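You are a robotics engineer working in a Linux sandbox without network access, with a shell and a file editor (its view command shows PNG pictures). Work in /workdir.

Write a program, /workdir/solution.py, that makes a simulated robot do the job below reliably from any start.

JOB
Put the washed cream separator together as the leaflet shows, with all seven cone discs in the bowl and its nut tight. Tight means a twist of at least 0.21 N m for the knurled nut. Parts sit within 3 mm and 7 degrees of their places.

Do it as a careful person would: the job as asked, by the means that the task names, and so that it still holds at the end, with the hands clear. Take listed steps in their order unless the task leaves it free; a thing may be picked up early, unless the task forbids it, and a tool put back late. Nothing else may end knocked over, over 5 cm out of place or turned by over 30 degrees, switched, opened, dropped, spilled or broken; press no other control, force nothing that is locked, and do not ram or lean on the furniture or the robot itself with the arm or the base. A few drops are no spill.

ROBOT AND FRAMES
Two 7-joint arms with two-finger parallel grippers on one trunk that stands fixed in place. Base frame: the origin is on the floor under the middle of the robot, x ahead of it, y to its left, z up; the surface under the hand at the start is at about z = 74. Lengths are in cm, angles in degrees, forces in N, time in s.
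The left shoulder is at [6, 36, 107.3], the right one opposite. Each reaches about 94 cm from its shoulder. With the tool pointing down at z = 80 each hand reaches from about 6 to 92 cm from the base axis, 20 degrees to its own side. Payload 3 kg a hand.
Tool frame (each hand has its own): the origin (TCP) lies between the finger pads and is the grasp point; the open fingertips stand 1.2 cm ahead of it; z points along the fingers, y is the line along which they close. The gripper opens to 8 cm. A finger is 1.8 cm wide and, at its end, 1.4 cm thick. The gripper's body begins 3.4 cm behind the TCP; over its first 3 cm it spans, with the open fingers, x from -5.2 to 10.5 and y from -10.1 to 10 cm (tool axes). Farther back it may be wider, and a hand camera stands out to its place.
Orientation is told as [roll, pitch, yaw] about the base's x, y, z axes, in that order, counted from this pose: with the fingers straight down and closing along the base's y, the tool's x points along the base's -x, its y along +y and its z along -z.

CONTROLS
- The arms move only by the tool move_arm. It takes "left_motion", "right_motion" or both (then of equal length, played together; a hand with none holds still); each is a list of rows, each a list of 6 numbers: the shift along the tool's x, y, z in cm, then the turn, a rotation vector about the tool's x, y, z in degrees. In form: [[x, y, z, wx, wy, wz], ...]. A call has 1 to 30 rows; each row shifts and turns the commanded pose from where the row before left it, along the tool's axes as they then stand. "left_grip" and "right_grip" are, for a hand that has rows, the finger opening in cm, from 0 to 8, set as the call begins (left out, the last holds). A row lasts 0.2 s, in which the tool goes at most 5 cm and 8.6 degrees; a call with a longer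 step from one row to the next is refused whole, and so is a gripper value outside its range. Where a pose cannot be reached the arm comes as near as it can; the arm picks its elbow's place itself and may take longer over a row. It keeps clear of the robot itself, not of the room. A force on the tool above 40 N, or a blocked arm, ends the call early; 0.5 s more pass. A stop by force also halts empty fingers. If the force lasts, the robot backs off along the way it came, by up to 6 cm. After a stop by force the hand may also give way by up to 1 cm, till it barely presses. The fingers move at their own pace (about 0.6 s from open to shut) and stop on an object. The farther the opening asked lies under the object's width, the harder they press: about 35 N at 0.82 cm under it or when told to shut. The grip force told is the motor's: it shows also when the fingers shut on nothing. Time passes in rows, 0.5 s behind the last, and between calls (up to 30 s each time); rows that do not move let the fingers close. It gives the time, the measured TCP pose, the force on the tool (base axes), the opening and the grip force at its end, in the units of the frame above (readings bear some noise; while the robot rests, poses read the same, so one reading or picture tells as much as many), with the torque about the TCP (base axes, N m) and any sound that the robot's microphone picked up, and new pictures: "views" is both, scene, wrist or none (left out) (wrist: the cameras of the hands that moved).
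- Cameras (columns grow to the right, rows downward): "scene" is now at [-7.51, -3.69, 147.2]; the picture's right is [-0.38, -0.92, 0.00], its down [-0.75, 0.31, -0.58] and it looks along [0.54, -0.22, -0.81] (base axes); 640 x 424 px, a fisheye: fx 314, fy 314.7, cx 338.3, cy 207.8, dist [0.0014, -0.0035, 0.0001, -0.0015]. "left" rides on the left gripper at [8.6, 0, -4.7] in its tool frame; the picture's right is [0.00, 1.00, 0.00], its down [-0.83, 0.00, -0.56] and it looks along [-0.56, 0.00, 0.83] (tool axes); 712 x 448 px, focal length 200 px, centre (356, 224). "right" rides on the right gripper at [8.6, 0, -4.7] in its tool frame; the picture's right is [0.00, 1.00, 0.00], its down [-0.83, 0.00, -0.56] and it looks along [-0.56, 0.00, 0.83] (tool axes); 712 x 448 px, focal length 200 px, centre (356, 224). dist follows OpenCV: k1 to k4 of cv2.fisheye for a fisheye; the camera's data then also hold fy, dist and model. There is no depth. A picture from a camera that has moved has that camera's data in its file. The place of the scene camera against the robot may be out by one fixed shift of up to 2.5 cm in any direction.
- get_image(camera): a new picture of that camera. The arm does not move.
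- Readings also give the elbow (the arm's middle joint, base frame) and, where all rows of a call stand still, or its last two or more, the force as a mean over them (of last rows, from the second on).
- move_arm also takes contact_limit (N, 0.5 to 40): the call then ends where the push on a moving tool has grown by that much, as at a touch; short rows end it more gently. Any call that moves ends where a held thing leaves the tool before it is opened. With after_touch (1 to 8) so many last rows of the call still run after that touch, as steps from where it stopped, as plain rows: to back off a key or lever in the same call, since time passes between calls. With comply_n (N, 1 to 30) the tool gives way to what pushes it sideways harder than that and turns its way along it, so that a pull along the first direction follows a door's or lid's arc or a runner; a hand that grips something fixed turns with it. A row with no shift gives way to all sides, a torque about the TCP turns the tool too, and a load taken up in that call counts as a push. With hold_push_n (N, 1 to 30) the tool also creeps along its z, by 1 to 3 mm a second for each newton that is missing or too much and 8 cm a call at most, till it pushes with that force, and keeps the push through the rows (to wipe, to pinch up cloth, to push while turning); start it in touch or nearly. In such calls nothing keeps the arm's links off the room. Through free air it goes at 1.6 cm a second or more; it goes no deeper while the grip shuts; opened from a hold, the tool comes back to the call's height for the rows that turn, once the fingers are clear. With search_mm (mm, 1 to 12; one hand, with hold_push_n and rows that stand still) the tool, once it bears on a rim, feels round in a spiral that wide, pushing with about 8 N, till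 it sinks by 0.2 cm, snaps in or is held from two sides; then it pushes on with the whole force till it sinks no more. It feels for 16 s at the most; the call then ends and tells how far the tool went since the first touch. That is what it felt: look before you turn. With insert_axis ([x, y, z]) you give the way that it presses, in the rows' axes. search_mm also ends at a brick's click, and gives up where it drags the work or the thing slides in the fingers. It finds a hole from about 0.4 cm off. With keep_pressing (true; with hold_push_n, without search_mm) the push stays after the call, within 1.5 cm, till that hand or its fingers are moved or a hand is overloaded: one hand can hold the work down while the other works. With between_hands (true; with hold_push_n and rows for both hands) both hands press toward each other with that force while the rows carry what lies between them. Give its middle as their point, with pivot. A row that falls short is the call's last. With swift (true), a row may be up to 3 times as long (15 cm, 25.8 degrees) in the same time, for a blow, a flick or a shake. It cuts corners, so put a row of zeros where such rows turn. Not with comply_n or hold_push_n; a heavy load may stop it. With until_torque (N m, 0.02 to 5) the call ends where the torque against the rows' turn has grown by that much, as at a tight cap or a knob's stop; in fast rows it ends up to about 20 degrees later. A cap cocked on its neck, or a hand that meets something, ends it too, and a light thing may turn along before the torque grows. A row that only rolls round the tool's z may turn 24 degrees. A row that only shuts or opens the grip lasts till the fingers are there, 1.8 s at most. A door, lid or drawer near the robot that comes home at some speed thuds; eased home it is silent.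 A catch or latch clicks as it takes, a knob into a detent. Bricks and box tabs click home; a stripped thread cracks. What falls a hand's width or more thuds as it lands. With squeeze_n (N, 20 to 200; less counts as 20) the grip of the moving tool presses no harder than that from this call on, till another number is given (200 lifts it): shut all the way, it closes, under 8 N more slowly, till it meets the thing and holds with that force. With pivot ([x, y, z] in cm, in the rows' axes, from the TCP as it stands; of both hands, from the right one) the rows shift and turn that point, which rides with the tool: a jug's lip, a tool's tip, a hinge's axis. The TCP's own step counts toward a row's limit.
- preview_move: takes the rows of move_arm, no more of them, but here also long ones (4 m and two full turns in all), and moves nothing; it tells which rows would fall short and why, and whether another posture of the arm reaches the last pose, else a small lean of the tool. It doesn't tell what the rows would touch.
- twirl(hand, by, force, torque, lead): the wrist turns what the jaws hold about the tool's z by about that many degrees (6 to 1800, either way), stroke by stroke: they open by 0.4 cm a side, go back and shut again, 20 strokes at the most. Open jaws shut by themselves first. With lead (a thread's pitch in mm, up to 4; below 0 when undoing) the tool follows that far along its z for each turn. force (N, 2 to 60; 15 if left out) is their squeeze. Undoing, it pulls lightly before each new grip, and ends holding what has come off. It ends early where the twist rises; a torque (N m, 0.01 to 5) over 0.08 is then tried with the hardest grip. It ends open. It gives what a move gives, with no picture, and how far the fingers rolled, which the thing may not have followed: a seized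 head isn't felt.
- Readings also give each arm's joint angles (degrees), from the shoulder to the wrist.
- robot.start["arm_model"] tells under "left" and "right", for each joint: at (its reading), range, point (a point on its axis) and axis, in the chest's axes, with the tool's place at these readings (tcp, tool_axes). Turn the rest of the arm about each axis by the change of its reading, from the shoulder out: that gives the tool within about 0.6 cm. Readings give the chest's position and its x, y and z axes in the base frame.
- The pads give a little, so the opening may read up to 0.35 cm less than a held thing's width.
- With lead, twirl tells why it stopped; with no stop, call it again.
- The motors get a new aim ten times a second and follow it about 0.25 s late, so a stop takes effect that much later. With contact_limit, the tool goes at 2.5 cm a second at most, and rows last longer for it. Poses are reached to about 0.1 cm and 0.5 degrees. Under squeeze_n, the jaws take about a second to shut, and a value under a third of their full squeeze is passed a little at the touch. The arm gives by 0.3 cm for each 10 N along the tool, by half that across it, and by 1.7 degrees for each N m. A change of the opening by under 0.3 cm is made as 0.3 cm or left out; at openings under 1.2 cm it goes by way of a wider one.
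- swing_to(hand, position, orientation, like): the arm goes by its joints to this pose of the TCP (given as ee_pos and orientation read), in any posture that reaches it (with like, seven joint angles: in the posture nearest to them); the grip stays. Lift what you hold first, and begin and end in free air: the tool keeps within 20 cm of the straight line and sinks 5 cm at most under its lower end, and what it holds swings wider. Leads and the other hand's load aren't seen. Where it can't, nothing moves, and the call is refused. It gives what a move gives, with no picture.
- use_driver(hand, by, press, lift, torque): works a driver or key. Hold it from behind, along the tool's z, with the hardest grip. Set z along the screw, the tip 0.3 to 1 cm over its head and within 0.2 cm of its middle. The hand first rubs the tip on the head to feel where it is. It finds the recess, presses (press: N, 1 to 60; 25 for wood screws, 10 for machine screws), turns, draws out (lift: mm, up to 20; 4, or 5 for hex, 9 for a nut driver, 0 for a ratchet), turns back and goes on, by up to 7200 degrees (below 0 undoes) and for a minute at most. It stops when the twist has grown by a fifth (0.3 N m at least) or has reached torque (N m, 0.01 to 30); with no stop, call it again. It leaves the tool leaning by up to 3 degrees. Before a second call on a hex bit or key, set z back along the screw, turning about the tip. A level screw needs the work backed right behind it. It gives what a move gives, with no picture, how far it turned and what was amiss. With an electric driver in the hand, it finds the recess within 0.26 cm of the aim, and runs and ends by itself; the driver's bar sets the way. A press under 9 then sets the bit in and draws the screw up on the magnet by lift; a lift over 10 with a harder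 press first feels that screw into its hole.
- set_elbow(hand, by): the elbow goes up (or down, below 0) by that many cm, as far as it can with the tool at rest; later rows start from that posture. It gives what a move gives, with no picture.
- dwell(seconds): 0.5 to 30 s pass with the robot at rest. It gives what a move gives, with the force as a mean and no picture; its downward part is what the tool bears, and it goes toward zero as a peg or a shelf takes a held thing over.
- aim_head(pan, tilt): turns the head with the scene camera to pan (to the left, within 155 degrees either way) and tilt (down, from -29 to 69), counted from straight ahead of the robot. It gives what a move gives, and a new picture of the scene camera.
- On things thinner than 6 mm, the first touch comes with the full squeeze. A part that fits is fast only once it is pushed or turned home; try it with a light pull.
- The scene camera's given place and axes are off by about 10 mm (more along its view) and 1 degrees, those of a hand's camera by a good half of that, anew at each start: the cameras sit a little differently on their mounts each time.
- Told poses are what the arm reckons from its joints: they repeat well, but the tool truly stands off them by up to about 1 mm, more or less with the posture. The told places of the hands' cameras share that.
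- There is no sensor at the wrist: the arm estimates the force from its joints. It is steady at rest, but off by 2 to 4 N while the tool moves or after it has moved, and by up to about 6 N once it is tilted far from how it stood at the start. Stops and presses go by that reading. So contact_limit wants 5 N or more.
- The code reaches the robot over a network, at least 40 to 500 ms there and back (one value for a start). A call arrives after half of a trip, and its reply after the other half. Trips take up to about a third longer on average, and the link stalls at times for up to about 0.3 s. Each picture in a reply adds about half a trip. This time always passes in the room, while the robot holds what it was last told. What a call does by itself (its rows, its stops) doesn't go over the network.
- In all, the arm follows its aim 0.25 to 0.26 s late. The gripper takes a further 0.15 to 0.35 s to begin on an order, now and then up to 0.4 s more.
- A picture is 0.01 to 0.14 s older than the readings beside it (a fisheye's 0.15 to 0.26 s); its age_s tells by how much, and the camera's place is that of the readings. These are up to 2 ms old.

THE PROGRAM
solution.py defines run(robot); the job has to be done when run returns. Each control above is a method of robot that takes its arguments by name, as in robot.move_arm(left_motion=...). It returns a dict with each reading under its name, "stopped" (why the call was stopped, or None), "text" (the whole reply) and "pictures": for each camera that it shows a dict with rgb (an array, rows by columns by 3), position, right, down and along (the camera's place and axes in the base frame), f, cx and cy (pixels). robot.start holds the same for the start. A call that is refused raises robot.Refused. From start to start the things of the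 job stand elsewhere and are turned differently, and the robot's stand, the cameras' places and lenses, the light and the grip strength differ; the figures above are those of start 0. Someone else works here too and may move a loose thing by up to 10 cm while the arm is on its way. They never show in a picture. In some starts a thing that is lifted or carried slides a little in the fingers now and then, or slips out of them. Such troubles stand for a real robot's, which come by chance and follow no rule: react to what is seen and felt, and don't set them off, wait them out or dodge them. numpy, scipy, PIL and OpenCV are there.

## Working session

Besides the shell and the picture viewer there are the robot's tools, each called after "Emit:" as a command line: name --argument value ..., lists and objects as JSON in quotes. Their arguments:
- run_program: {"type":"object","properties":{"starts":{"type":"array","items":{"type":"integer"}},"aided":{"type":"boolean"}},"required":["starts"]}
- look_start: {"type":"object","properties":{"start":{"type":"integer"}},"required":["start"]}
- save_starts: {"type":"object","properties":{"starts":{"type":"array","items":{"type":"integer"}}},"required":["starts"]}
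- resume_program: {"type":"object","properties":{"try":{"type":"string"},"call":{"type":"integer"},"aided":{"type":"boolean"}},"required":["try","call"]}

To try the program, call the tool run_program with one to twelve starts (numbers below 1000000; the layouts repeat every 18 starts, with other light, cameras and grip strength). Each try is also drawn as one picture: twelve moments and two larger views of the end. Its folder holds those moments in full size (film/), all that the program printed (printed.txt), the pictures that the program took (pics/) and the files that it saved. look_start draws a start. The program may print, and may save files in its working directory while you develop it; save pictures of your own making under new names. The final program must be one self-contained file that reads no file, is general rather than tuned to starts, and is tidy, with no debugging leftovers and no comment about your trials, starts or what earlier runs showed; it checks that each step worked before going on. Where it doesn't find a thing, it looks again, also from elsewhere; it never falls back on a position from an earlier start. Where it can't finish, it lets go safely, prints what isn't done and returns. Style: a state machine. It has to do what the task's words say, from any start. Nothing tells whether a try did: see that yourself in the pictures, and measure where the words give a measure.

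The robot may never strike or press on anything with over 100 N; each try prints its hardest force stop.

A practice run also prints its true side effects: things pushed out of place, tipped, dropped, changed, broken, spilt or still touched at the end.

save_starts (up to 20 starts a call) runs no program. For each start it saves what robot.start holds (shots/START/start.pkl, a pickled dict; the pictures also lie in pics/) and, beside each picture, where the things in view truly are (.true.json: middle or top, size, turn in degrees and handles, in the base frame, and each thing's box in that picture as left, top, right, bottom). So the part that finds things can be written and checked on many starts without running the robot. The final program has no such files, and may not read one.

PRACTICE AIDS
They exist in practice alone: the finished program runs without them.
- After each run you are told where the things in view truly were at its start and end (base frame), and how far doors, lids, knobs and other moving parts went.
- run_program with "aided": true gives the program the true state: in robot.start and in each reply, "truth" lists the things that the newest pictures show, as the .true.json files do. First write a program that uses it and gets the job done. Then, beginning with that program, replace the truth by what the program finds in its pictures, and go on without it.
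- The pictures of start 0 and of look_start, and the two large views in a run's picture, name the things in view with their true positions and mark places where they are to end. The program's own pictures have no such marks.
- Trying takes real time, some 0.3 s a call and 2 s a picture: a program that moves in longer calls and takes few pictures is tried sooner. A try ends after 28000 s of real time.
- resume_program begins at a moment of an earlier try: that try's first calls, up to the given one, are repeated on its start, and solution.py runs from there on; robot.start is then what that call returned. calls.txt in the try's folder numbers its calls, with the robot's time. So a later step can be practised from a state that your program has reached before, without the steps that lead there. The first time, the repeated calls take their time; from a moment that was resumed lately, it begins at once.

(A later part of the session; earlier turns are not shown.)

Emit:
run_program --starts '[18,21,22,24,26,27,29,30,31,32,34,17]' --aided true

```text
start 18: the program ran to its end; ended at 9 s after 6 calls; force stops 0; side effects: none; picture: runs/013_start18/film.png
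truly, at the start (base frame, cm): bowl base middle [80.5, -8.8, 78.6], turned 111.0 degrees; rubber ring middle [77.5, 14.2, 76.1], turned -61.0 degrees; cone disc middle [64.1, 23.9, 77.0], turned -108.0 degrees; cone disc middle [61.8, 17.0, 77.0], turned -108.0 degrees; cone disc middle [59.5, 10.2, 77.0], turned -108.0 degrees; cone disc middle [57.3, 3.4, 77.0], turned -108.0 degrees; cone disc middle [56.8, 26.3, 77.0], turned -108.0 degrees; cone disc middle [54.6, 19.4, 77.0], turned -108.0 degrees; cone disc middle [52.3, 12.6, 77.0], turned -108.0 degrees; necked disc middle [50.1, 5.7, 77.4], turned -108.0 degrees; bowl hood middle [59.2, 36.0, 77.0], turned 12.0 degrees; milk spout middle [76.2, -28.6, 76.8], turned -152.0 degrees; cream spout middle [57.3, -28.6, 76.2], turned -104.0 degrees; float chamber middle [62.6, -48.4, 75.7], turned 15.0 degrees; float middle [44.6, -14.8, 74.8], turned -1.0 degrees; milk vat middle [83.7, -47.9, 77.1], turned -72.0 degrees
truly, at the end (base frame, cm): bowl base middle [80.5, -8.8, 78.6], turned 111.0 degrees; rubber ring middle [77.5, 14.2, 76.1], turned -61.0 degrees; cone disc middle [64.1, 23.9, 77.0], turned -108.0 degrees; cone disc middle [61.8, 17.0, 77.0], turned -108.0 degrees; cone disc middle [59.5, 10.2, 77.0], turned -108.0 degrees; cone disc middle [57.3, 3.4, 77.0], turned -108.0 degrees; cone disc middle [56.8, 26.3, 77.0], turned -108.0 degrees; cone disc middle [54.6, 19.4, 77.0], turned -108.0 degrees; cone disc middle [52.3, 12.6, 77.0], turned -108.0 degrees; necked disc middle [50.1, 5.7, 77.4], turned -108.0 degrees; bowl hood middle [59.2, 36.0, 77.0], turned 12.0 degrees; milk spout middle [76.2, -28.6, 76.8], turned -152.0 degrees; cream spout middle [57.3, -28.6, 76.2], turned -104.0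 degrees; float chamber middle [62.6, -48.4, 75.7], turned 15.0 degrees; float middle [44.6, -14.8, 74.8], turned -1.0 degrees; milk vat middle [83.7, -47.9, 77.1], turned -72.0 degrees
ot_top_z': [74.0, 75.6]}, {'name': 'milk vat', 'centre': [83.7, -47.9, 77.1], 'size': [13.8, 13.8, 6.2], 'yaw': -72.0, 'tilt': 0, 'foot_top_z': [74.0, 80.2]}], 'pictures': {}}
{'stopped': None, 'left hand would fall short': 'row 1, 2, 3 (row 1: the arm is stretched; short by 11.9 cm and 0.0 degrees; another posture of the arm reaches the last pose)', 'truth': [{'name': 'bowl base', 'centre': [80.5, -8.8, 78.6], 'size': [6.6, 6.6, 9.2], 'yaw': 111.0, 'tilt': 0, 'foot_top_z': [74.0, 83.2]}, {'name': 'rubber ring', 'centre': [77.5, 14.2, 76.1], 'size': [6.0, 6.0, 0.5], 'yaw': -61.0, 'tilt': 0, 'foot_top_z': [75.9, 76.4]}, {'name': 'cone disc', 'centre': [64.1, 23.9, 77.0], 'size': [5.4, 5.4, 1.7], 'yaw': -108.0, 'tilt': 0, 'foot_top_z': [76.1, 77.8]}, {'name': 'cone disc', 'centre': [61.8, 17.0, 77.0], 'size': [5.4, 5.4, 1.7], 'yaw': -108.0, 'tilt': 0, 'foot_top_z': [76.1, 77.8]}, {'name': 'cone disc', 'centre': [59.5, 10.2, 77.0], 'size': [5.4, 5.4, 1.7], 'yaw': -108.0, 'tilt': 0, 'foot_top_z': [76.1, 77.8]}, {'name': 'cone disc', 'centre': [57.3, 3.4, 77.0], 'size': [5.4, 5.4, 1.7], 'yaw': -108.0, 'tilt': 0, 'foot_top_z': [76.1, 77.8]}, {'name': 'cone disc', 'centre': [56.8, 26.3, 77.0], 'size': [5.4, 5.4, 1.7], 'yaw': -108.0, 'tilt': 0, 'foot_top_z': [76.1, 77.8]}, {'name': 'cone disc', 'centre': [54.6, 19.4, 77.0], 'size': [5.4, 5.4, 1.7], 'yaw': -108.0, 'tilt': 0, 'foot_top_z': [76.1, 77.8]}, {'name': 'cone disc', 'centre': [52.3, 12.6, 77.0], 'size': [5.4, 5.4, 1.7], 'yaw': -108.0, 'tilt': 0, 'foot_top_z': [76.1, 77.8]}, {'name': 'necked disc', 'centre': [50.1, 5.7, 77.4], 'size': [5.4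, 5.4, 2.6], 'yaw': -108.0, 'tilt': 0, 'foot_top_z': [76.1, 78.7]}, {'name': 'bowl hood', 'centre': [59.2, 36.0, 77.0], 'size': [6.4, 6.4, 6.1], 'yaw': 12.0, 'tilt': 0, 'foot_top_z': [74.0, 80.1]}, {'name': 'milk spout', 'centre': [76.2, -28.6, 76.8], 'size': [15.8, 10.8, 5.7], 'yaw': -152.0, 'tilt': 0, 'foot_top_z': [74.0, 79.7]}, {'name': 'cream spout', 'centre': [57.3, -28.6, 76.2], 'size': [15.8, 10.8, 4.4], 'yaw': -104.0, 'tilt': 0, 'foot_top_z': [74.0, 78.4]}, {'name': 'float chamber', 'centre': [62.6, -48.4, 75.7], 'size': [10.8, 10.8, 3.4], 'yaw': 15.0, 'tilt': 0, 'foot_top_z': [74.0, 77.4]}, {'name': 'float', 'centre': [44.6, -14.8, 74.8], 'size': [5.0, 5.0, 1.6], 'yaw': -1.0, 'tilt': 0, 'foot_top_z': [74.0, 75.6]}, {'name': 'milk vat', 'centre': [83.7, -47.9, 77.1], 'size': [13.8, 13.8, 6.2], 'yaw': -72.0, 'tilt': 0, 'foot_top_z': [74.0, 80.2]}], 'pictures': {}}

start 21: the program ran to its end; ended at 10 s after 4 calls; force stops 0; side effects: none; picture: runs/013_start21/film.png
truly, at the start (base frame, cm): bowl base middle [65.6, 2.8, 78.6], turned 129.0 degrees; rubber ring middle [63.7, 22.3, 76.1], turned -89.0 degrees; cone disc middle [47.5, 39.0, 77.0], turned -85.0 degrees; cone disc middle [48.1, 31.9, 77.0], turned -85.0 degrees; cone disc middle [48.7, 24.7, 77.0], turned -85.0 degrees; cone disc middle [49.3, 17.5, 77.0], turned -85.0 degrees; cone disc middle [39.9, 38.4, 77.0], turned -85.0 degrees; cone disc middle [40.5, 31.2, 77.0], turned -85.0 degrees; cone disc middle [41.1, 24.0, 77.0], turned -85.0 degrees; necked disc middle [41.8, 16.9, 77.4], turned -85.0 degrees; bowl hood middle [60.8, 39.3, 77.0], turned 86.0 degrees; milk spout middle [61.6, -15.1, 76.8], turned -73.0 degrees; cream spout middle [42.3, -26.1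, 76.2], turned -91.0 degrees; float chamber middle [38.9, -43.8, 75.7], turned 48.0 degrees; float middle [32.0, -6.6, 74.8], turned 128.0 degrees; milk vat middle [59.3, -36.1, 77.1], turned 113.0 degrees
truly, at the end (base frame, cm): bowl base middle [65.6, 2.8, 78.6], turned 129.0 degrees; rubber ring middle [63.7, 22.3, 76.1], turned -89.0 degrees; cone disc middle [47.5, 39.0, 77.0], turned -85.0 degrees; cone disc middle [48.1, 31.9, 77.0], turned -85.0 degrees; cone disc middle [48.7, 24.7, 77.0], turned -85.0 degrees; cone disc middle [49.3, 17.5, 77.0], turned -85.0 degrees; cone disc middle [39.9, 38.4, 77.0], turned -85.0 degrees; cone disc middle [40.5, 31.2, 77.0], turned -85.0 degrees; cone disc middle [41.1, 24.0, 77.0], turned -85.0 degrees; necked disc middle [41.8, 16.9, 77.4], turned -85.0 degrees; bowl hood middle [60.8, 39.3, 77.0], turned 86.0 degrees; milk spout middle [61.6, -15.1, 76.8], turned -73.0 degrees; cream spout middle [42.3, -26.1, 76.2], turned -91.0 degrees; float chamber middle [38.9, -43.8, 75.7], turned 48.0 degrees; float middle [32.0, -6.6, 74.8], turned 128.0 degrees; milk vat middle [59.3, -36.1, 77.1], turned 113.0 degrees

start 22: the program ran to its end; ended at 9 s after 4 calls; force stops 0; side effects: none; picture: runs/013_start22/film.png
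truly, at the start (base frame, cm): bowl base middle [89.2, 16.4, 78.6], turned 88.0 degrees; rubber ring middle [78.7, 11.3, 76.1], turned -93.0 degrees; cone disc middle [63.3, 27.2, 77.0], turned -86.0 degrees; cone disc middle [63.8, 20.0, 77.0], turned -86.0 degrees; cone disc middle [64.3, 12.8, 77.0], turned -86.0 degrees; cone disc middle [64.8, 5.7, 77.0], turned -86.0 degrees; cone disc middle [55.7, 26.7, 77.0], turned -86.0 degrees; cone disc middle [56.2, 19.5, 77.0], turned -86.0 degrees; cone disc middle [56.7, 12.3, 77.0], turned -86.0 degrees; necked disc middle [57.2, 5.2, 77.4], turned -86.0 degrees; bowl hood middle [81.7, 30.7, 77.0], turned 152.0 degrees; milk spout middle [75.4, -25.4, 76.8], turned -92.0 degrees; cream spout middle [59.9, -33.1, 76.2], turned -71.0 degrees; float chamber middle [62.2, -60.7, 75.7], turned -135.0 degrees; float middle [78.0, -12.8, 74.8], turned 82.0 degrees; milk vat middle [83.7, -48.0, 77.1], turned 178.0 degrees
truly, at the end (base frame, cm): bowl base middle [89.2, 16.4, 78.6], turned 88.0 degrees; rubber ring middle [78.7, 11.3, 76.1], turned -93.0 degrees; cone disc middle [63.3, 27.2, 77.0], turned -86.0 degrees; cone disc middle [63.8, 20.0, 77.0], turned -86.0 degrees; cone disc middle [64.3, 12.8, 77.0], turned -86.0 degrees; cone disc middle [64.8, 5.7, 77.0], turned -86.0 degrees; cone disc middle [55.7, 26.7, 77.0], turned -86.0 degrees; cone disc middle [56.2, 19.5, 77.0], turned -86.0 degrees; cone disc middle [56.7, 12.3, 77.0], turned -86.0 degrees; necked disc middle [57.2, 5.2, 77.4], turned -86.0 degrees; bowl hood middle [81.7, 30.7, 77.0], turned 152.0 degrees; milk spout middle [75.4, -25.4, 76.8], turned -92.0 degrees; cream spout middle [59.9, -33.1, 76.2], turned -71.0 degrees; float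 chamber middle [62.2, -60.7, 75.7], turned -135.0 degrees; float middle [78.0, -12.8, 74.8], turned 82.0 degrees; milk vat middle [83.7, -48.0, 77.1], turned 178.0 degrees

start 24: the program ran to its end; ended at 9 s after 4 calls; force stops 0; side effects: none; picture: runs/013_start24/film.png
truly, at the start (base frame, cm): bowl base middle [87.8, 4.2, 78.6], turned -47.0 degrees; rubber ring middle [81.1, 28.7, 76.1], turned -91.0 degrees; cone disc middle [66.3, 37.5, 77.0], turned -80.0 degrees; cone disc middle [67.5, 30.5, 77.0], turned -80.0 degrees; cone disc middle [68.8, 23.4, 77.0], turned -80.0 degrees; cone disc middle [70.1, 16.3, 77.0], turned -80.0 degrees; cone disc middle [58.8, 36.2, 77.0], turned -80.0 degrees; cone disc middle [60.1, 29.1, 77.0], turned -80.0 degrees; cone disc middle [61.3, 22.0, 77.0], turned -80.0 degrees; necked disc middle [62.6, 14.9, 77.4], turned -80.0 degrees; bowl hood middle [90.9, 52.9, 77.0], turned 61.0 degrees; milk spout middle [77.8, -13.6, 76.8], turned -142.0 degrees; cream spout middle [59.4, -4.0, 76.2], turned 91.0 degrees; float chamber middle [64.6, -41.0, 75.7], turned -178.0 degrees; float middle [59.5, -22.2, 74.8], turned -152.0 degrees; milk vat middle [84.2, -36.0, 77.1], turned 100.0 degrees
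truly, at the end (base frame, cm): bowl base middle [87.8, 4.2, 78.6], turned -47.0 degrees; rubber ring middle [81.1, 28.7, 76.1], turned -91.0 degrees; cone disc middle [66.3, 37.5, 77.0], turned -80.0 degrees; cone disc middle [67.5, 30.5, 77.0], turned -80.0 degrees; cone disc middle [68.8, 23.4, 77.0], turned -80.0 degrees; cone disc middle [70.1, 16.3, 77.0], turned -80.0 degrees; cone disc middle [58.8, 36.2, 77.0], turned -80.0 degrees; cone disc middle [60.1, 29.1, 77.0], turned -80.0 degrees; cone disc middle [61.3, 22.0, 77.0], turned -80.0 degrees; necked disc middle [62.6, 14.9, 77.4], turned -80.0 degrees; bowl hood middle [90.9, 52.9, 77.0], turned 61.0 degrees; milk spout middle [77.8, -13.6, 76.8], turned -142.0 degrees; cream spout middle [59.4, -4.0, 76.2], turned 91.0 degrees; float chamber middle [64.6, -41.0, 75.7], turned -178.0 degrees; float middle [59.5, -22.2, 74.8], turned -152.0 degrees; milk vat middle [84.2, -36.0, 77.1], turned 100.0 degrees

start 26: the program ran to its end; ended at 10 s after 4 calls; force stops 0; side effects: none; picture: runs/013_start26/film.png
truly, at the start (base frame, cm): bowl base middle [89.7, 26.2, 78.6], turned 70.0 degrees; rubber ring middle [77.3, 22.7, 76.1], turned -106.0 degrees; cone disc middle [62.3, 36.6, 77.0], turned -92.0 degrees; cone disc middle [62.1, 29.4, 77.0], turned -92.0 degrees; cone disc middle [61.8, 22.2, 77.0], turned -92.0 degrees; cone disc middle [61.6, 15.0, 77.0], turned -92.0 degrees; cone disc middle [54.8, 36.9, 77.0], turned -92.0 degrees; cone disc middle [54.5, 29.7, 77.0], turned -92.0 degrees; cone disc middle [54.2, 22.5, 77.0], turned -92.0 degrees; necked disc middle [54.0, 15.3, 77.4], turned -92.0 degrees; bowl hood middle [87.5, 1.6, 77.0], turned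 -84.0 degrees; milk spout middle [75.9, -16.6, 76.8], turned 95.0 degrees; cream spout middle [58.4, -16.5, 76.2], turned -76.0 degrees; float chamber middle [61.1, -38.5, 75.7], turned -9.0 degrees; float middle [61.0, -2.4, 74.8], turned -133.0 degrees; milk vat middle [93.9, -36.2, 77.1], turned 162.0 degrees
truly, at the end (base frame, cm): bowl base middle [89.7, 26.2, 78.6], turned 70.0 degrees; rubber ring middle [77.3, 22.7, 76.1], turned -106.0 degrees; cone disc middle [62.3, 36.6, 77.0], turned -92.0 degrees; cone disc middle [62.1, 29.4, 77.0], turned -92.0 degrees; cone disc middle [61.8, 22.2, 77.0], turned -92.0 degrees; cone disc middle [61.6, 15.0, 77.0], turned -92.0 degrees; cone disc middle [54.8, 36.9, 77.0], turned -92.0 degrees; cone disc middle [54.5, 29.7, 77.0], turned -92.0 degrees; cone disc middle [54.2, 22.5, 77.0], turned -92.0 degrees; necked disc middle [54.0, 15.3, 77.4], turned -92.0 degrees; bowl hood middle [87.5, 1.6, 77.0], turned -84.0 degrees; milk spout middle [75.9, -16.6, 76.8], turned 95.0 degrees; cream spout middle [58.4, -16.5, 76.2], turned -76.0 degrees; float chamber middle [61.1, -38.5, 75.7], turned -9.0 degrees; float middle [61.0, -2.4, 74.8], turned -133.0 degrees; milk vat middle [93.9, -36.2, 77.1], turned 162.0 degrees

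start 27: the program ran to its end; ended at 14 s after 4 calls; force stops 0; side effects: none; picture: runs/013_start27/film.png
truly, at the start (base frame, cm): bowl base middle [81.3, -21.2, 78.6], turned -37.0 degrees; rubber ring middle [80.3, -1.8, 76.1], turned -55.0 degrees; cone disc middle [56.2, 23.3, 77.0], turned -79.0 degrees; cone disc middle [57.6, 16.2, 77.0], turned -79.0 degrees; cone disc middle [58.9, 9.1, 77.0], turned -79.0 degrees; cone disc middle [60.3, 2.1, 77.0], turned -79.0 degrees; cone disc middle [48.7, 21.8, 77.0], turned -79.0 degrees; cone disc middle [50.1, 14.7, 77.0], turned -79.0 degrees; cone disc middle [51.5, 7.7, 77.0], turned -79.0 degrees; necked disc middle [52.8, 0.6, 77.4], turned -79.0 degrees; bowl hood middle [83.1, 22.2, 77.0], turned 96.0 degrees; milk spout middle [69.4, -36.1, 76.8], turned 91.0 degrees; cream spout middle [52.8, -34.5, 76.2], turned -48.0 degrees; float chamber middle [61.8, -58.8, 75.7], turned -145.0 degrees; float middle [57.2, -13.8, 74.8], turned 5.0 degrees; milk vat middle [85.7, -45.7, 77.1], turned -16.0 degrees
truly, at the end (base frame, cm): bowl base middle [81.3, -21.2, 78.6], turned -37.0 degrees; rubber ring middle [80.3, -1.8, 76.1], turned -55.0 degrees; cone disc middle [56.2, 23.3, 77.0], turned -79.0 degrees; cone disc middle [57.6, 16.2, 77.0], turned -79.0 degrees; cone disc middle [58.9, 9.1, 77.0], turned -79.0 degrees; cone disc middle [60.3, 2.1, 77.0], turned -79.0 degrees; cone disc middle [48.7, 21.8, 77.0], turned -79.0 degrees; cone disc middle [50.1, 14.7, 77.0], turned -79.0 degrees; cone disc middle [51.5, 7.7, 77.0], turned -79.0 degrees; necked disc middle [52.8, 0.6, 77.4], turned -79.0 degrees; bowl hood middle [83.1, 22.2, 77.0], turned 96.0 degrees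; milk spout middle [69.4, -36.1, 76.8], turned 91.0 degrees; cream spout middle [52.8, -34.5, 76.2], turned -48.0 degrees; float chamber middle [61.8, -58.8, 75.7], turned -145.0 degrees; float middle [57.2, -13.8, 74.8], turned 5.0 degrees; milk vat middle [85.7, -45.7, 77.1], turned -16.0 degrees

start 29: the program ran to its end; ended at 12 s after 4 calls; force stops 0; side effects: none; picture: runs/013_start29/film.png
truly, at the start (base frame, cm): bowl base middle [74.5, 10.5, 78.7], turned -148.0 degrees; rubber ring middle [74.7, 23.8, 76.1], turned -95.0 degrees; cone disc middle [61.7, 41.9, 77.0], turned -98.0 degrees; cone disc middle [60.7, 34.7, 77.0], turned -98.0 degrees; cone disc middle [59.8, 27.6, 77.0], turned -98.0 degrees; cone disc middle [58.8, 20.5, 77.0], turned -98.0 degrees; cone disc middle [54.2, 42.9, 77.0], turned -98.0 degrees; cone disc middle [53.2, 35.8, 77.0], turned -98.0 degrees; cone disc middle [52.2, 28.6, 77.0], turned -98.0 degrees; necked disc middle [51.2, 21.5, 77.4], turned -98.0 degrees; bowl hood middle [82.5, 41.9, 77.0], turned 151.0 degrees; milk spout middle [83.4, -5.0, 76.8], turned 85.0 degrees; cream spout middle [62.7, -19.2, 76.2], turned -144.0 degrees; float chamber middle [52.7, -44.0, 75.7], turned 124.0 degrees; float middle [53.8, 1.8, 74.8], turned 15.0 degrees; milk vat middle [74.7, -45.2, 77.1], turned -168.0 degrees
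truly, at the end (base frame, cm): bowl base middle [74.5, 10.5, 78.7], turned -148.0 degrees; rubber ring middle [74.7, 23.8, 76.1], turned -95.0 degrees; cone disc middle [61.7, 41.9, 77.0], turned -98.0 degrees; cone disc middle [60.7, 34.7, 77.0], turned -98.0 degrees; cone disc middle [59.8, 27.6, 77.0], turned -98.0 degrees; cone disc middle [58.8, 20.5, 77.0], turned -98.0 degrees; cone disc middle [54.2, 42.9, 77.0], turned -98.0 degrees; cone disc middle [53.2, 35.8, 77.0], turned -98.0 degrees; cone disc middle [52.2, 28.6, 77.0], turned -98.0 degrees; necked disc middle [51.2, 21.5, 77.4], turned -98.0 degrees; bowl hood middle [82.5, 41.9, 77.0], turned 151.0 degrees; milk spout middle [83.4, -5.0, 76.8], turned 85.0 degrees; cream spout middle [62.7, -19.2, 76.2], turned -144.0 degrees; float chamber middle [52.7, -44.0, 75.7], turned 124.0 degrees; float middle [53.8, 1.8, 74.8], turned 15.0 degrees; milk vat middle [74.7, -45.2, 77.1], turned -168.0 degrees

start 30: the program ran to its end; ended at 9 s after 4 calls; force stops 0; side effects: none; picture: runs/013_start30/film.png
truly, at the start (base frame, cm): bowl base middle [77.7, -7.2, 79.6], turned -24.0 degrees; rubber ring middle [75.5, 3.3, 76.1], turned -96.0 degrees; cone disc middle [55.5, 18.8, 77.0], turned -88.0 degrees; cone disc middle [55.8, 11.6, 77.0], turned -88.0 degrees; cone disc middle [56.0, 4.4, 77.0], turned -88.0 degrees; cone disc middle [56.3, -2.8, 77.0], turned -88.0 degrees; cone disc middle [47.9, 18.5, 77.0], turned -88.0 degrees; cone disc middle [48.2, 11.3, 77.0], turned -88.0 degrees; cone disc middle [48.4, 4.1, 77.0], turned -88.0 degrees; necked disc middle [48.7, -3.1, 77.4], turned -88.0 degrees; bowl hood middle [71.8, 20.9, 77.0], turned -173.0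 degrees; milk spout middle [75.7, -28.8, 76.8], turned 100.0 degrees; cream spout middle [50.1, -41.5, 76.2], turned 127.0 degrees; float chamber middle [50.6, -64.6, 75.7], turned -6.0 degrees; float middle [44.3, -23.3, 74.8], turned -4.0 degrees; milk vat middle [81.5, -52.6, 77.1], turned -148.0 degrees
truly, at the end (base frame, cm): bowl base middle [77.7, -7.2, 79.6], turned -24.0 degrees; rubber ring middle [75.5, 3.3, 76.1], turned -96.0 degrees; cone disc middle [55.5, 18.8, 77.0], turned -88.0 degrees; cone disc middle [55.8, 11.6, 77.0], turned -88.0 degrees; cone disc middle [56.0, 4.4, 77.0], turned -88.0 degrees; cone disc middle [56.3, -2.8, 77.0], turned -88.0 degrees; cone disc middle [47.9, 18.5, 77.0], turned -88.0 degrees; cone disc middle [48.2, 11.3, 77.0], turned -88.0 degrees; cone disc middle [48.4, 4.1, 77.0], turned -88.0 degrees; necked disc middle [48.7, -3.1, 77.4], turned -88.0 degrees; bowl hood middle [71.8, 20.9, 77.0], turned -173.0 degrees; milk spout middle [75.7, -28.8, 76.8], turned 100.0 degrees; cream spout middle [50.1, -41.5, 76.2], turned 127.0 degrees; float chamber middle [50.6, -64.6, 75.7], turned -6.0 degrees; float middle [44.3, -23.3, 74.8], turned -4.0 degrees; milk vat middle [81.5, -52.6, 77.1], turned -148.0 degrees

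start 31: the program ran to its end; ended at 8 s after 4 calls; force stops 0; side effects: none; picture: runs/013_start31/film.png
truly, at the start (base frame, cm): bowl base middle [69.0, -6.3, 78.6], turned -28.0 degrees; rubber ring middle [59.2, 6.0, 76.1], turned -91.0 degrees; cone disc middle [49.3, 19.4, 77.0], turned -89.0 degrees; cone disc middle [49.5, 12.2, 77.0], turned -89.0 degrees; cone disc middle [49.6, 5.0, 77.0], turned -89.0 degrees; cone disc middle [49.8, -2.2, 77.0], turned -89.0 degrees; cone disc middle [41.7, 19.2, 77.0], turned -89.0 degrees; cone disc middle [41.9, 12.0, 77.0], turned -89.0 degrees; cone disc middle [42.0, 4.8, 77.0], turned -89.0 degrees; necked disc middle [42.2, -2.4, 77.4], turned -89.0 degrees; bowl hood middle [68.2, 19.9, 77.0], turned -77.0 degrees; milk spout middle [58.4, -26.4, 76.8], turned 81.0 degrees; cream spout middle [39.1, -44.9, 76.2], turned -178.0 degrees; float chamber middle [42.4, -59.7, 75.7], turned 118.0 degrees; float middle [41.3, -28.0, 74.8], turned -143.0 degrees; milk vat middle [61.6, -63.5, 77.1], turned -179.0 degrees
truly, at the end (base frame, cm): bowl base middle [69.0, -6.3, 78.6], turned -28.0 degrees; rubber ring middle [59.2, 6.0, 76.1], turned -91.0 degrees; cone disc middle [49.3, 19.4, 77.0], turned -89.0 degrees; cone disc middle [49.5, 12.2, 77.0], turned -89.0 degrees; cone disc middle [49.6, 5.0, 77.0], turned -89.0 degrees; cone disc middle [49.8, -2.2, 77.0], turned -89.0 degrees; cone disc middle [41.7, 19.2, 77.0], turned -89.0 degrees; cone disc middle [41.9, 12.0, 77.0], turned -89.0 degrees; cone disc middle [42.0, 4.8, 77.0], turned -89.0 degrees; necked disc middle [42.2, -2.4, 77.4], turned -89.0 degrees; bowl hood middle [68.2, 19.9, 77.0], turned -77.0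 degrees; milk spout middle [58.4, -26.4, 76.8], turned 81.0 degrees; cream spout middle [39.1, -44.9, 76.2], turned -178.0 degrees; float chamber middle [42.4, -59.7, 75.7], turned 118.0 degrees; float middle [41.3, -28.0, 74.8], turned -143.0 degrees; milk vat middle [61.6, -63.5, 77.1], turned -179.0 degrees

start 32: the program ran to its end; ended at 9 s after 4 calls; force stops 0; side effects: none; picture: runs/013_start32/film.png
truly, at the start (base frame, cm): bowl base middle [78.0, 28.1, 78.6], turned -117.0 degrees; rubber ring middle [64.0, 10.7, 76.1], turned -90.0 degrees; cone disc middle [54.6, 19.9, 77.0], turned -96.0 degrees; cone disc middle [53.8, 12.7, 77.0], turned -96.0 degrees; cone disc middle [53.0, 5.6, 77.0], turned -96.0 degrees; cone disc middle [52.2, -1.6, 77.0], turned -96.0 degrees; cone disc middle [47.0, 20.7, 77.0], turned -96.0 degrees; cone disc middle [46.2, 13.6, 77.0], turned -96.0 degrees; cone disc middle [45.5, 6.4, 77.0], turned -96.0 degrees; necked disc middle [44.7, -0.8, 77.4], turned -96.0 degrees; bowl hood middle [72.9, 12.4, 77.0], turned 87.0 degrees; milk spout middle [68.2, -24.5, 76.8], turned 6.0 degrees; cream spout middle [45.8, -24.4, 76.2], turned 2.0 degrees; float chamber middle [42.8, -42.7, 75.7], turned 89.0 degrees; float middle [44.5, -13.8, 74.8], turned 163.0 degrees; milk vat middle [77.8, -44.3, 77.1], turned -80.0 degrees
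truly, at the end (base frame, cm): bowl base middle [78.0, 28.1, 78.6], turned -117.0 degrees; rubber ring middle [64.0, 10.7, 76.1], turned -90.0 degrees; cone disc middle [54.6, 19.9, 77.0], turned -96.0 degrees; cone disc middle [53.8, 12.7, 77.0], turned -96.0 degrees; cone disc middle [53.0, 5.6, 77.0], turned -96.0 degrees; cone disc middle [52.2, -1.6, 77.0], turned -96.0 degrees; cone disc middle [47.0, 20.7, 77.0], turned -96.0 degrees; cone disc middle [46.2, 13.6, 77.0], turned -96.0 degrees; cone disc middle [45.5, 6.4, 77.0], turned -96.0 degrees; necked disc middle [44.7, -0.8, 77.4], turned -96.0 degrees; bowl hood middle [72.9, 12.4, 77.0], turned 87.0 degrees; milk spout middle [68.2, -24.5, 76.8], turned 6.0 degrees; cream spout middle [45.8, -24.4, 76.2], turned 2.0 degrees; float chamber middle [42.8, -42.7, 75.7], turned 89.0 degrees; float middle [44.5, -13.8, 74.8], turned 163.0 degrees; milk vat middle [77.8, -44.3, 77.1], turned -80.0 degrees

start 34: the program ran to its end; ended at 8 s after 4 calls; force stops 0; side effects: none; picture: runs/013_start34/film.png
truly, at the start (base frame, cm): bowl base middle [73.6, 13.8, 78.7], turned -7.0 degrees; rubber ring middle [62.9, 15.5, 76.1], turned -93.0 degrees; cone disc middle [46.7, 26.6, 77.0], turned -72.0 degrees; cone disc middle [48.8, 19.7, 77.0], turned -72.0 degrees; cone disc middle [51.0, 12.9, 77.0], turned -72.0 degrees; cone disc middle [53.2, 6.0, 77.0], turned -72.0 degrees; cone disc middle [39.4, 24.3, 77.0], turned -72.0 degrees; cone disc middle [41.6, 17.4, 77.0], turned -72.0 degrees; cone disc middle [43.8, 10.6, 77.0], turned -72.0 degrees; necked disc middle [45.9, 3.7, 77.4], turned -72.0 degrees; bowl hood middle [73.6, 34.1, 77.0], turned -141.0 degrees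; milk spout middle [57.0, -23.2, 76.8], turned -94.0 degrees; cream spout middle [43.5, -22.7, 76.2], turned -95.0 degrees; float chamber middle [41.4, -45.2, 75.7], turned 150.0 degrees; float middle [71.1, -3.6, 74.8], turned -20.0 degrees; milk vat middle [59.4, -44.5, 77.1], turned -81.0 degrees
truly, at the end (base frame, cm): bowl base middle [73.6, 13.8, 78.7], turned -7.0 degrees; rubber ring middle [62.9, 15.5, 76.1], turned -93.0 degrees; cone disc middle [46.7, 26.6, 77.0], turned -72.0 degrees; cone disc middle [48.8, 19.7, 77.0], turned -72.0 degrees; cone disc middle [51.0, 12.9, 77.0], turned -72.0 degrees; cone disc middle [53.2, 6.0, 77.0], turned -72.0 degrees; cone disc middle [39.4, 24.3, 77.0], turned -72.0 degrees; cone disc middle [41.6, 17.4, 77.0], turned -72.0 degrees; cone disc middle [43.8, 10.6, 77.0], turned -72.0 degrees; necked disc middle [45.9, 3.7, 77.4], turned -72.0 degrees; bowl hood middle [73.6, 34.1, 77.0], turned -141.0 degrees; milk spout middle [57.0, -23.2, 76.8], turned -94.0 degrees; cream spout middle [43.5, -22.7, 76.2], turned -95.0 degrees; float chamber middle [41.4, -45.2, 75.7], turned 150.0 degrees; float middle [71.1, -3.6, 74.8], turned -20.0 degrees; milk vat middle [59.4, -44.5, 77.1], turned -81.0 degrees

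start 17: the program ran to its end; ended at 11 s after 4 calls; force stops 0; side effects: none; picture: runs/013_start17/film.png
truly, at the start (base frame, cm): bowl base middle [73.8, 15.2, 78.6], turned 95.0 degrees; rubber ring middle [64.0, 15.7, 76.1], turned -90.0 degrees; cone disc middle [55.2, 33.8, 77.0], turned -92.0 degrees; cone disc middle [55.0, 26.6, 77.0], turned -92.0 degrees; cone disc middle [54.8, 19.5, 77.0], turned -92.0 degrees; cone disc middle [54.6, 12.3, 77.0], turned -92.0 degrees; cone disc middle [47.6, 34.1, 77.0], turned -92.0 degrees; cone disc middle [47.4, 26.9, 77.0], turned -92.0 degrees; cone disc middle [47.2, 19.7, 77.0], turned -92.0 degrees; necked disc middle [47.0, 12.5, 77.4], turned -92.0 degrees; bowl hood middle [83.3, 19.6, 77.0], turned 56.0 degrees; milk spout middle [68.2, -19.0, 76.8], turned -135.0 degrees; cream spout middle [45.4, -19.6, 76.2], turned 27.0 degrees; float chamber middle [44.3, -39.9, 75.7], turned -129.0 degrees; float middle [44.9, 2.3, 74.8], turned -100.0 degrees; milk vat middle [66.8, -49.5, 77.1], turned 65.0 degrees
truly, at the end (base frame, cm): bowl base middle [73.8, 15.2, 78.6], turned 95.0 degrees; rubber ring middle [64.0, 15.7, 76.1], turned -90.0 degrees; cone disc middle [55.2, 33.8, 77.0], turned -92.0 degrees; cone disc middle [55.0, 26.6, 77.0], turned -92.0 degrees; cone disc middle [54.8, 19.5, 77.0], turned -92.0 degrees; cone disc middle [54.6, 12.3, 77.0], turned -92.0 degrees; cone disc middle [47.6, 34.1, 77.0], turned -92.0 degrees; cone disc middle [47.4, 26.9, 77.0], turned -92.0 degrees; cone disc middle [47.2, 19.7, 77.0], turned -92.0 degrees; necked disc middle [47.0, 12.5, 77.4], turned -92.0 degrees; bowl hood middle [83.3, 19.6, 77.0], turned 56.0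 degrees; milk spout middle [68.2, -19.0, 76.8], turned -135.0 degrees; cream spout middle [45.4, -19.6, 76.2], turned 27.0 degrees; float chamber middle [44.3, -39.9, 75.7], turned -129.0 degrees; float middle [44.9, 2.3, 74.8], turned -100.0 degrees; milk vat middle [66.8, -49.5, 77.1], turned 65.0 degrees
```

```bash
cd /workdir && ls && ls dev runs && cat dev/lib0.py && cat dev/vis0.py
```

```text
dev
pics
runs
shots
solution.py
start0
tab.py
dev:
ba.py
fit0.py
lib0.py
mont.py
s1.pkl
t1.py
t2.py
t3.py
t4.py
tour.py
tour_bowl.py
vis0.py

runs:
002_start1
003_start0
004_start1
005_start1
006_start1
007_start1
008_start1
009_start1
010_start1
011_start1
012_start1
013_start17
013_start18
013_start21
013_start22
013_start24
013_start26
013_start27
013_start29
013_start30
013_start31
013_start32
013_start34
import numpy as np, cv2, time, pickle
from scipy.spatial.transform import Rotation as Rot
R0=np.diag([-1.,1.,-1.])
def rpy(r=0,p=0,y=0): return Rot.from_euler('xyz',[r,p,y],degrees=True).as_matrix()@R0
CAM=np.array([8.6,0,-4.7])
class Bot:
    def __init__(s,robot):
        s.r=robot; s.last=robot.start
    def pose(s,h):
        return np.array(s.last[h+'_ee_pos'],float), rpy(*s.last[h+'_orientation'])
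    def rows(s,p0,Ra,p1,Rb,step=4.0,turn=8.0):
        rv=Rot.from_matrix(Ra.T@Rb).as_rotvec()
        n=int(max(1,np.ceil(np.linalg.norm(p1-p0)/step),np.ceil(np.degrees(np.linalg.norm(rv))/turn)))
        out=[];R=Ra
        for i in range(n):
            out.append([float(v) for v in np.r_[R.T@(p1-p0)/n,np.degrees(rv)/n]])
            R=R@Rot.from_rotvec(rv/n).as_matrix()
        return out
    def call(s,h,rows,grip=None,**k):
        k[h+'_motion']=rows
        if grip is not None:k[h+'_grip']=grip
        s.last=s.r.move_arm(**k); return s.last
    def go(s,h,p,R=None,grip=None,step=4.0,**k):
        p0,Ra=s.pose(h); p=np.array(p,float)
        if R is None:R=Ra
        rows=s.rows(p0,Ra,p,R,step)
        for i in range(0,len(rows),30):
            s.call(h,rows[i:i+30],grip,**k)
            if s.last['stopped']: print('STOP',s.last['stopped'][:60]);break
        p1,R1=s.pose(h)
        if np.abs(p1-p).max()>0.3: print('go',h,np.round(p,2),'err',np.round(p1-p,2),np.round(np.degrees(Rot.from_matrix(R1@R.T).as_rotvec()),2),'F',s.last[h+'_ft_force'],'w',s.last[h+'_gripper_width'],s.last[h+'_gripper_force'],'t',s.last['t'])
        return s.last
    def cam(s,h,c,R):
        s.go(h,np.array(c,float)-R@CAM,R)
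        return s.r.get_image(camera=h)
    def say(s,h,tag=''):
        L=s.last; print(tag,L[h+'_ee_pos'],L[h+'_orientation'],'F',L[h+'_ft_force'],'M',L[h+'_wrist_torque'],'w',L[h+'_gripper_width'],L[h+'_gripper_force'],str(L['stopped'])[:90],{k:v for k,v in L.items() if not k.startswith(('left_','right_','chest','head','left joints','right joints','stop')) and k not in('t','text','pictures','truth','stopped')})
    def grip(s,h,w,**k):
        s.call(h,[[0]*6],w,**k); s.say(h,'grip')
    def pic(s,h,*names):
        r=s.r.get_image(camera=h)
        for t in r.get('truth',[]):
            if t['name'] in names and (t['foot_top_z'][0]>77 or t['name']!='cone disc'): print('   ',t['name'],t['centre'],t['size'],t['yaw'],t['tilt'],t['foot_top_z'])
        return r
    def watch(s,h,T,pitch,yaw,dist,up=0):
        R=rpy(0,pitch,yaw); a=np.radians(34.2-up)
        s.go(h,np.array(T)-dist*(R@np.array([-np.sin(a),0,np.cos(a)]))-R@CAM,R)
    def rel(s,h,d,**k): return s.go(h,s.pose(h)[0]+d,**k)
import cv2,numpy as np,json,glob
from scipy.spatial.transform import Rotation as Rot
def turn(v): return Rot.from_rotvec(v).as_matrix()
class Mount:
    def __init__(s,x=None):
        x=np.zeros(6) if x is None else np.array(x,float)
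        s.shift=x[:3].copy(); s.turn=turn(np.radians(x[3:]))
    def vec(s): return np.r_[s.shift,np.degrees(Rot.from_matrix(s.turn).as_rotvec())]
def sample(im,uv):
    sh=uv.shape[:-1]; u=uv.reshape(-1,2).astype(np.float32); n=len(u); w=512
    u=np.vstack([u,np.zeros((-n%w,2),np.float32)]).reshape(-1,w,2)
    o=cv2.remap(im,u,None,cv2.INTER_LINEAR,borderMode=cv2.BORDER_CONSTANT)
    return o.reshape(u.shape[0]*w,-1)[:n].reshape(sh+im.shape[2:])
class View:
    def __init__(s,f,mount):
        j=json.load(open(f[:-4]+'.json')); s.name=f; s.rgb=cv2.imread(f)[...,::-1].copy()
        R=np.array([j['right'],j['down'],j['along']]).T; u,_,v=np.linalg.svd(R); s.R0=u@v; s.p0=np.array(j['position']); s.f=j['f']; s.c=np.array([j['cx']-.5,j['cy']-.5]); s.mount=mount
        s.im=cv2.GaussianBlur(s.rgb.astype(np.float32),(0,0),0.7)
        s.free=np.ones(s.rgb.shape[:2],np.float32); s.free[285:,:300]=0; s.free[285:,405:]=0; s.free[400:]=0
    @property
    def R(s): return s.R0@s.mount.turn
    @property
    def p(s): return s.p0+s.R0@s.mount.shift
    def project(s,P):
        Q=(P-s.p)@s.R; return s.f*Q[...,:2]/np.maximum(Q[...,2:],.5)+s.c
    def at(s,uv,z):
        d=s.R@np.r_[(np.array(uv)-s.c)/s.f,1]; return s.p+d*(z-s.p[2])/d[2]
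def rzmap(views,xy,rmax,z0,z1,res=.03):
    r=np.arange(.2,rmax,res); z=np.arange(z1,z0,-res); a=np.linspace(0,2*np.pi,48,endpoint=False)
    S=np.zeros((len(z),len(r)))
    for v in views:
        gx=cv2.Sobel(v.im,cv2.CV_32F,1,0)/8; gy=cv2.Sobel(v.im,cv2.CV_32F,0,1)/8
        xx,yy,xy_=(gx*gx).sum(2),(gy*gy).sum(2),(gx*gy).sum(2); m=np.sqrt(xx+yy)+1e-3
        F=np.dstack([xx-yy,2*xy_])/(m*(m+25))[...,None]*v.free[...,None]
        P=np.stack(np.broadcast_arrays(xy[0]+r[None,:,None]*np.cos(a),xy[1]+r[None,:,None]*np.sin(a),z[:,None,None]),-1)
        u=v.project(P); t=np.roll(u,1,2)-np.roll(u,-1,2); ph=2*np.arctan2(t[...,1],t[...,0])
        f=sample(F.astype(np.float32),u); S-=(f[...,0]*np.cos(ph)+f[...,1]*np.sin(ph)).mean(2)
    return r,z,S/len(views)
def section(v,xy,rmax,z0,z1,res=.02):
    d=np.r_[np.array(xy)-v.p[:2],0]; d/=np.linalg.norm(d); s=np.array([d[1],-d[0],0])
    r=np.arange(-rmax,rmax,res); z=np.arange(z1,z0,-res)
    P=np.r_[xy,0]+r[None,:,None]*s+z[:,None,None]*np.array([0,0,1])
    im=cv2.remap(v.rgb,v.project(P).astype(np.float32),None,cv2.INTER_CUBIC)
    for a in range(-int(rmax),int(rmax)+1):
        for b in range(int(z0)+1,int(z1)+1): cv2.circle(im,(int((a+rmax)/res),int((z1-b)/res)),2 if a==0 or b==74 else 1,(0,255,0),-1)
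    return im
```

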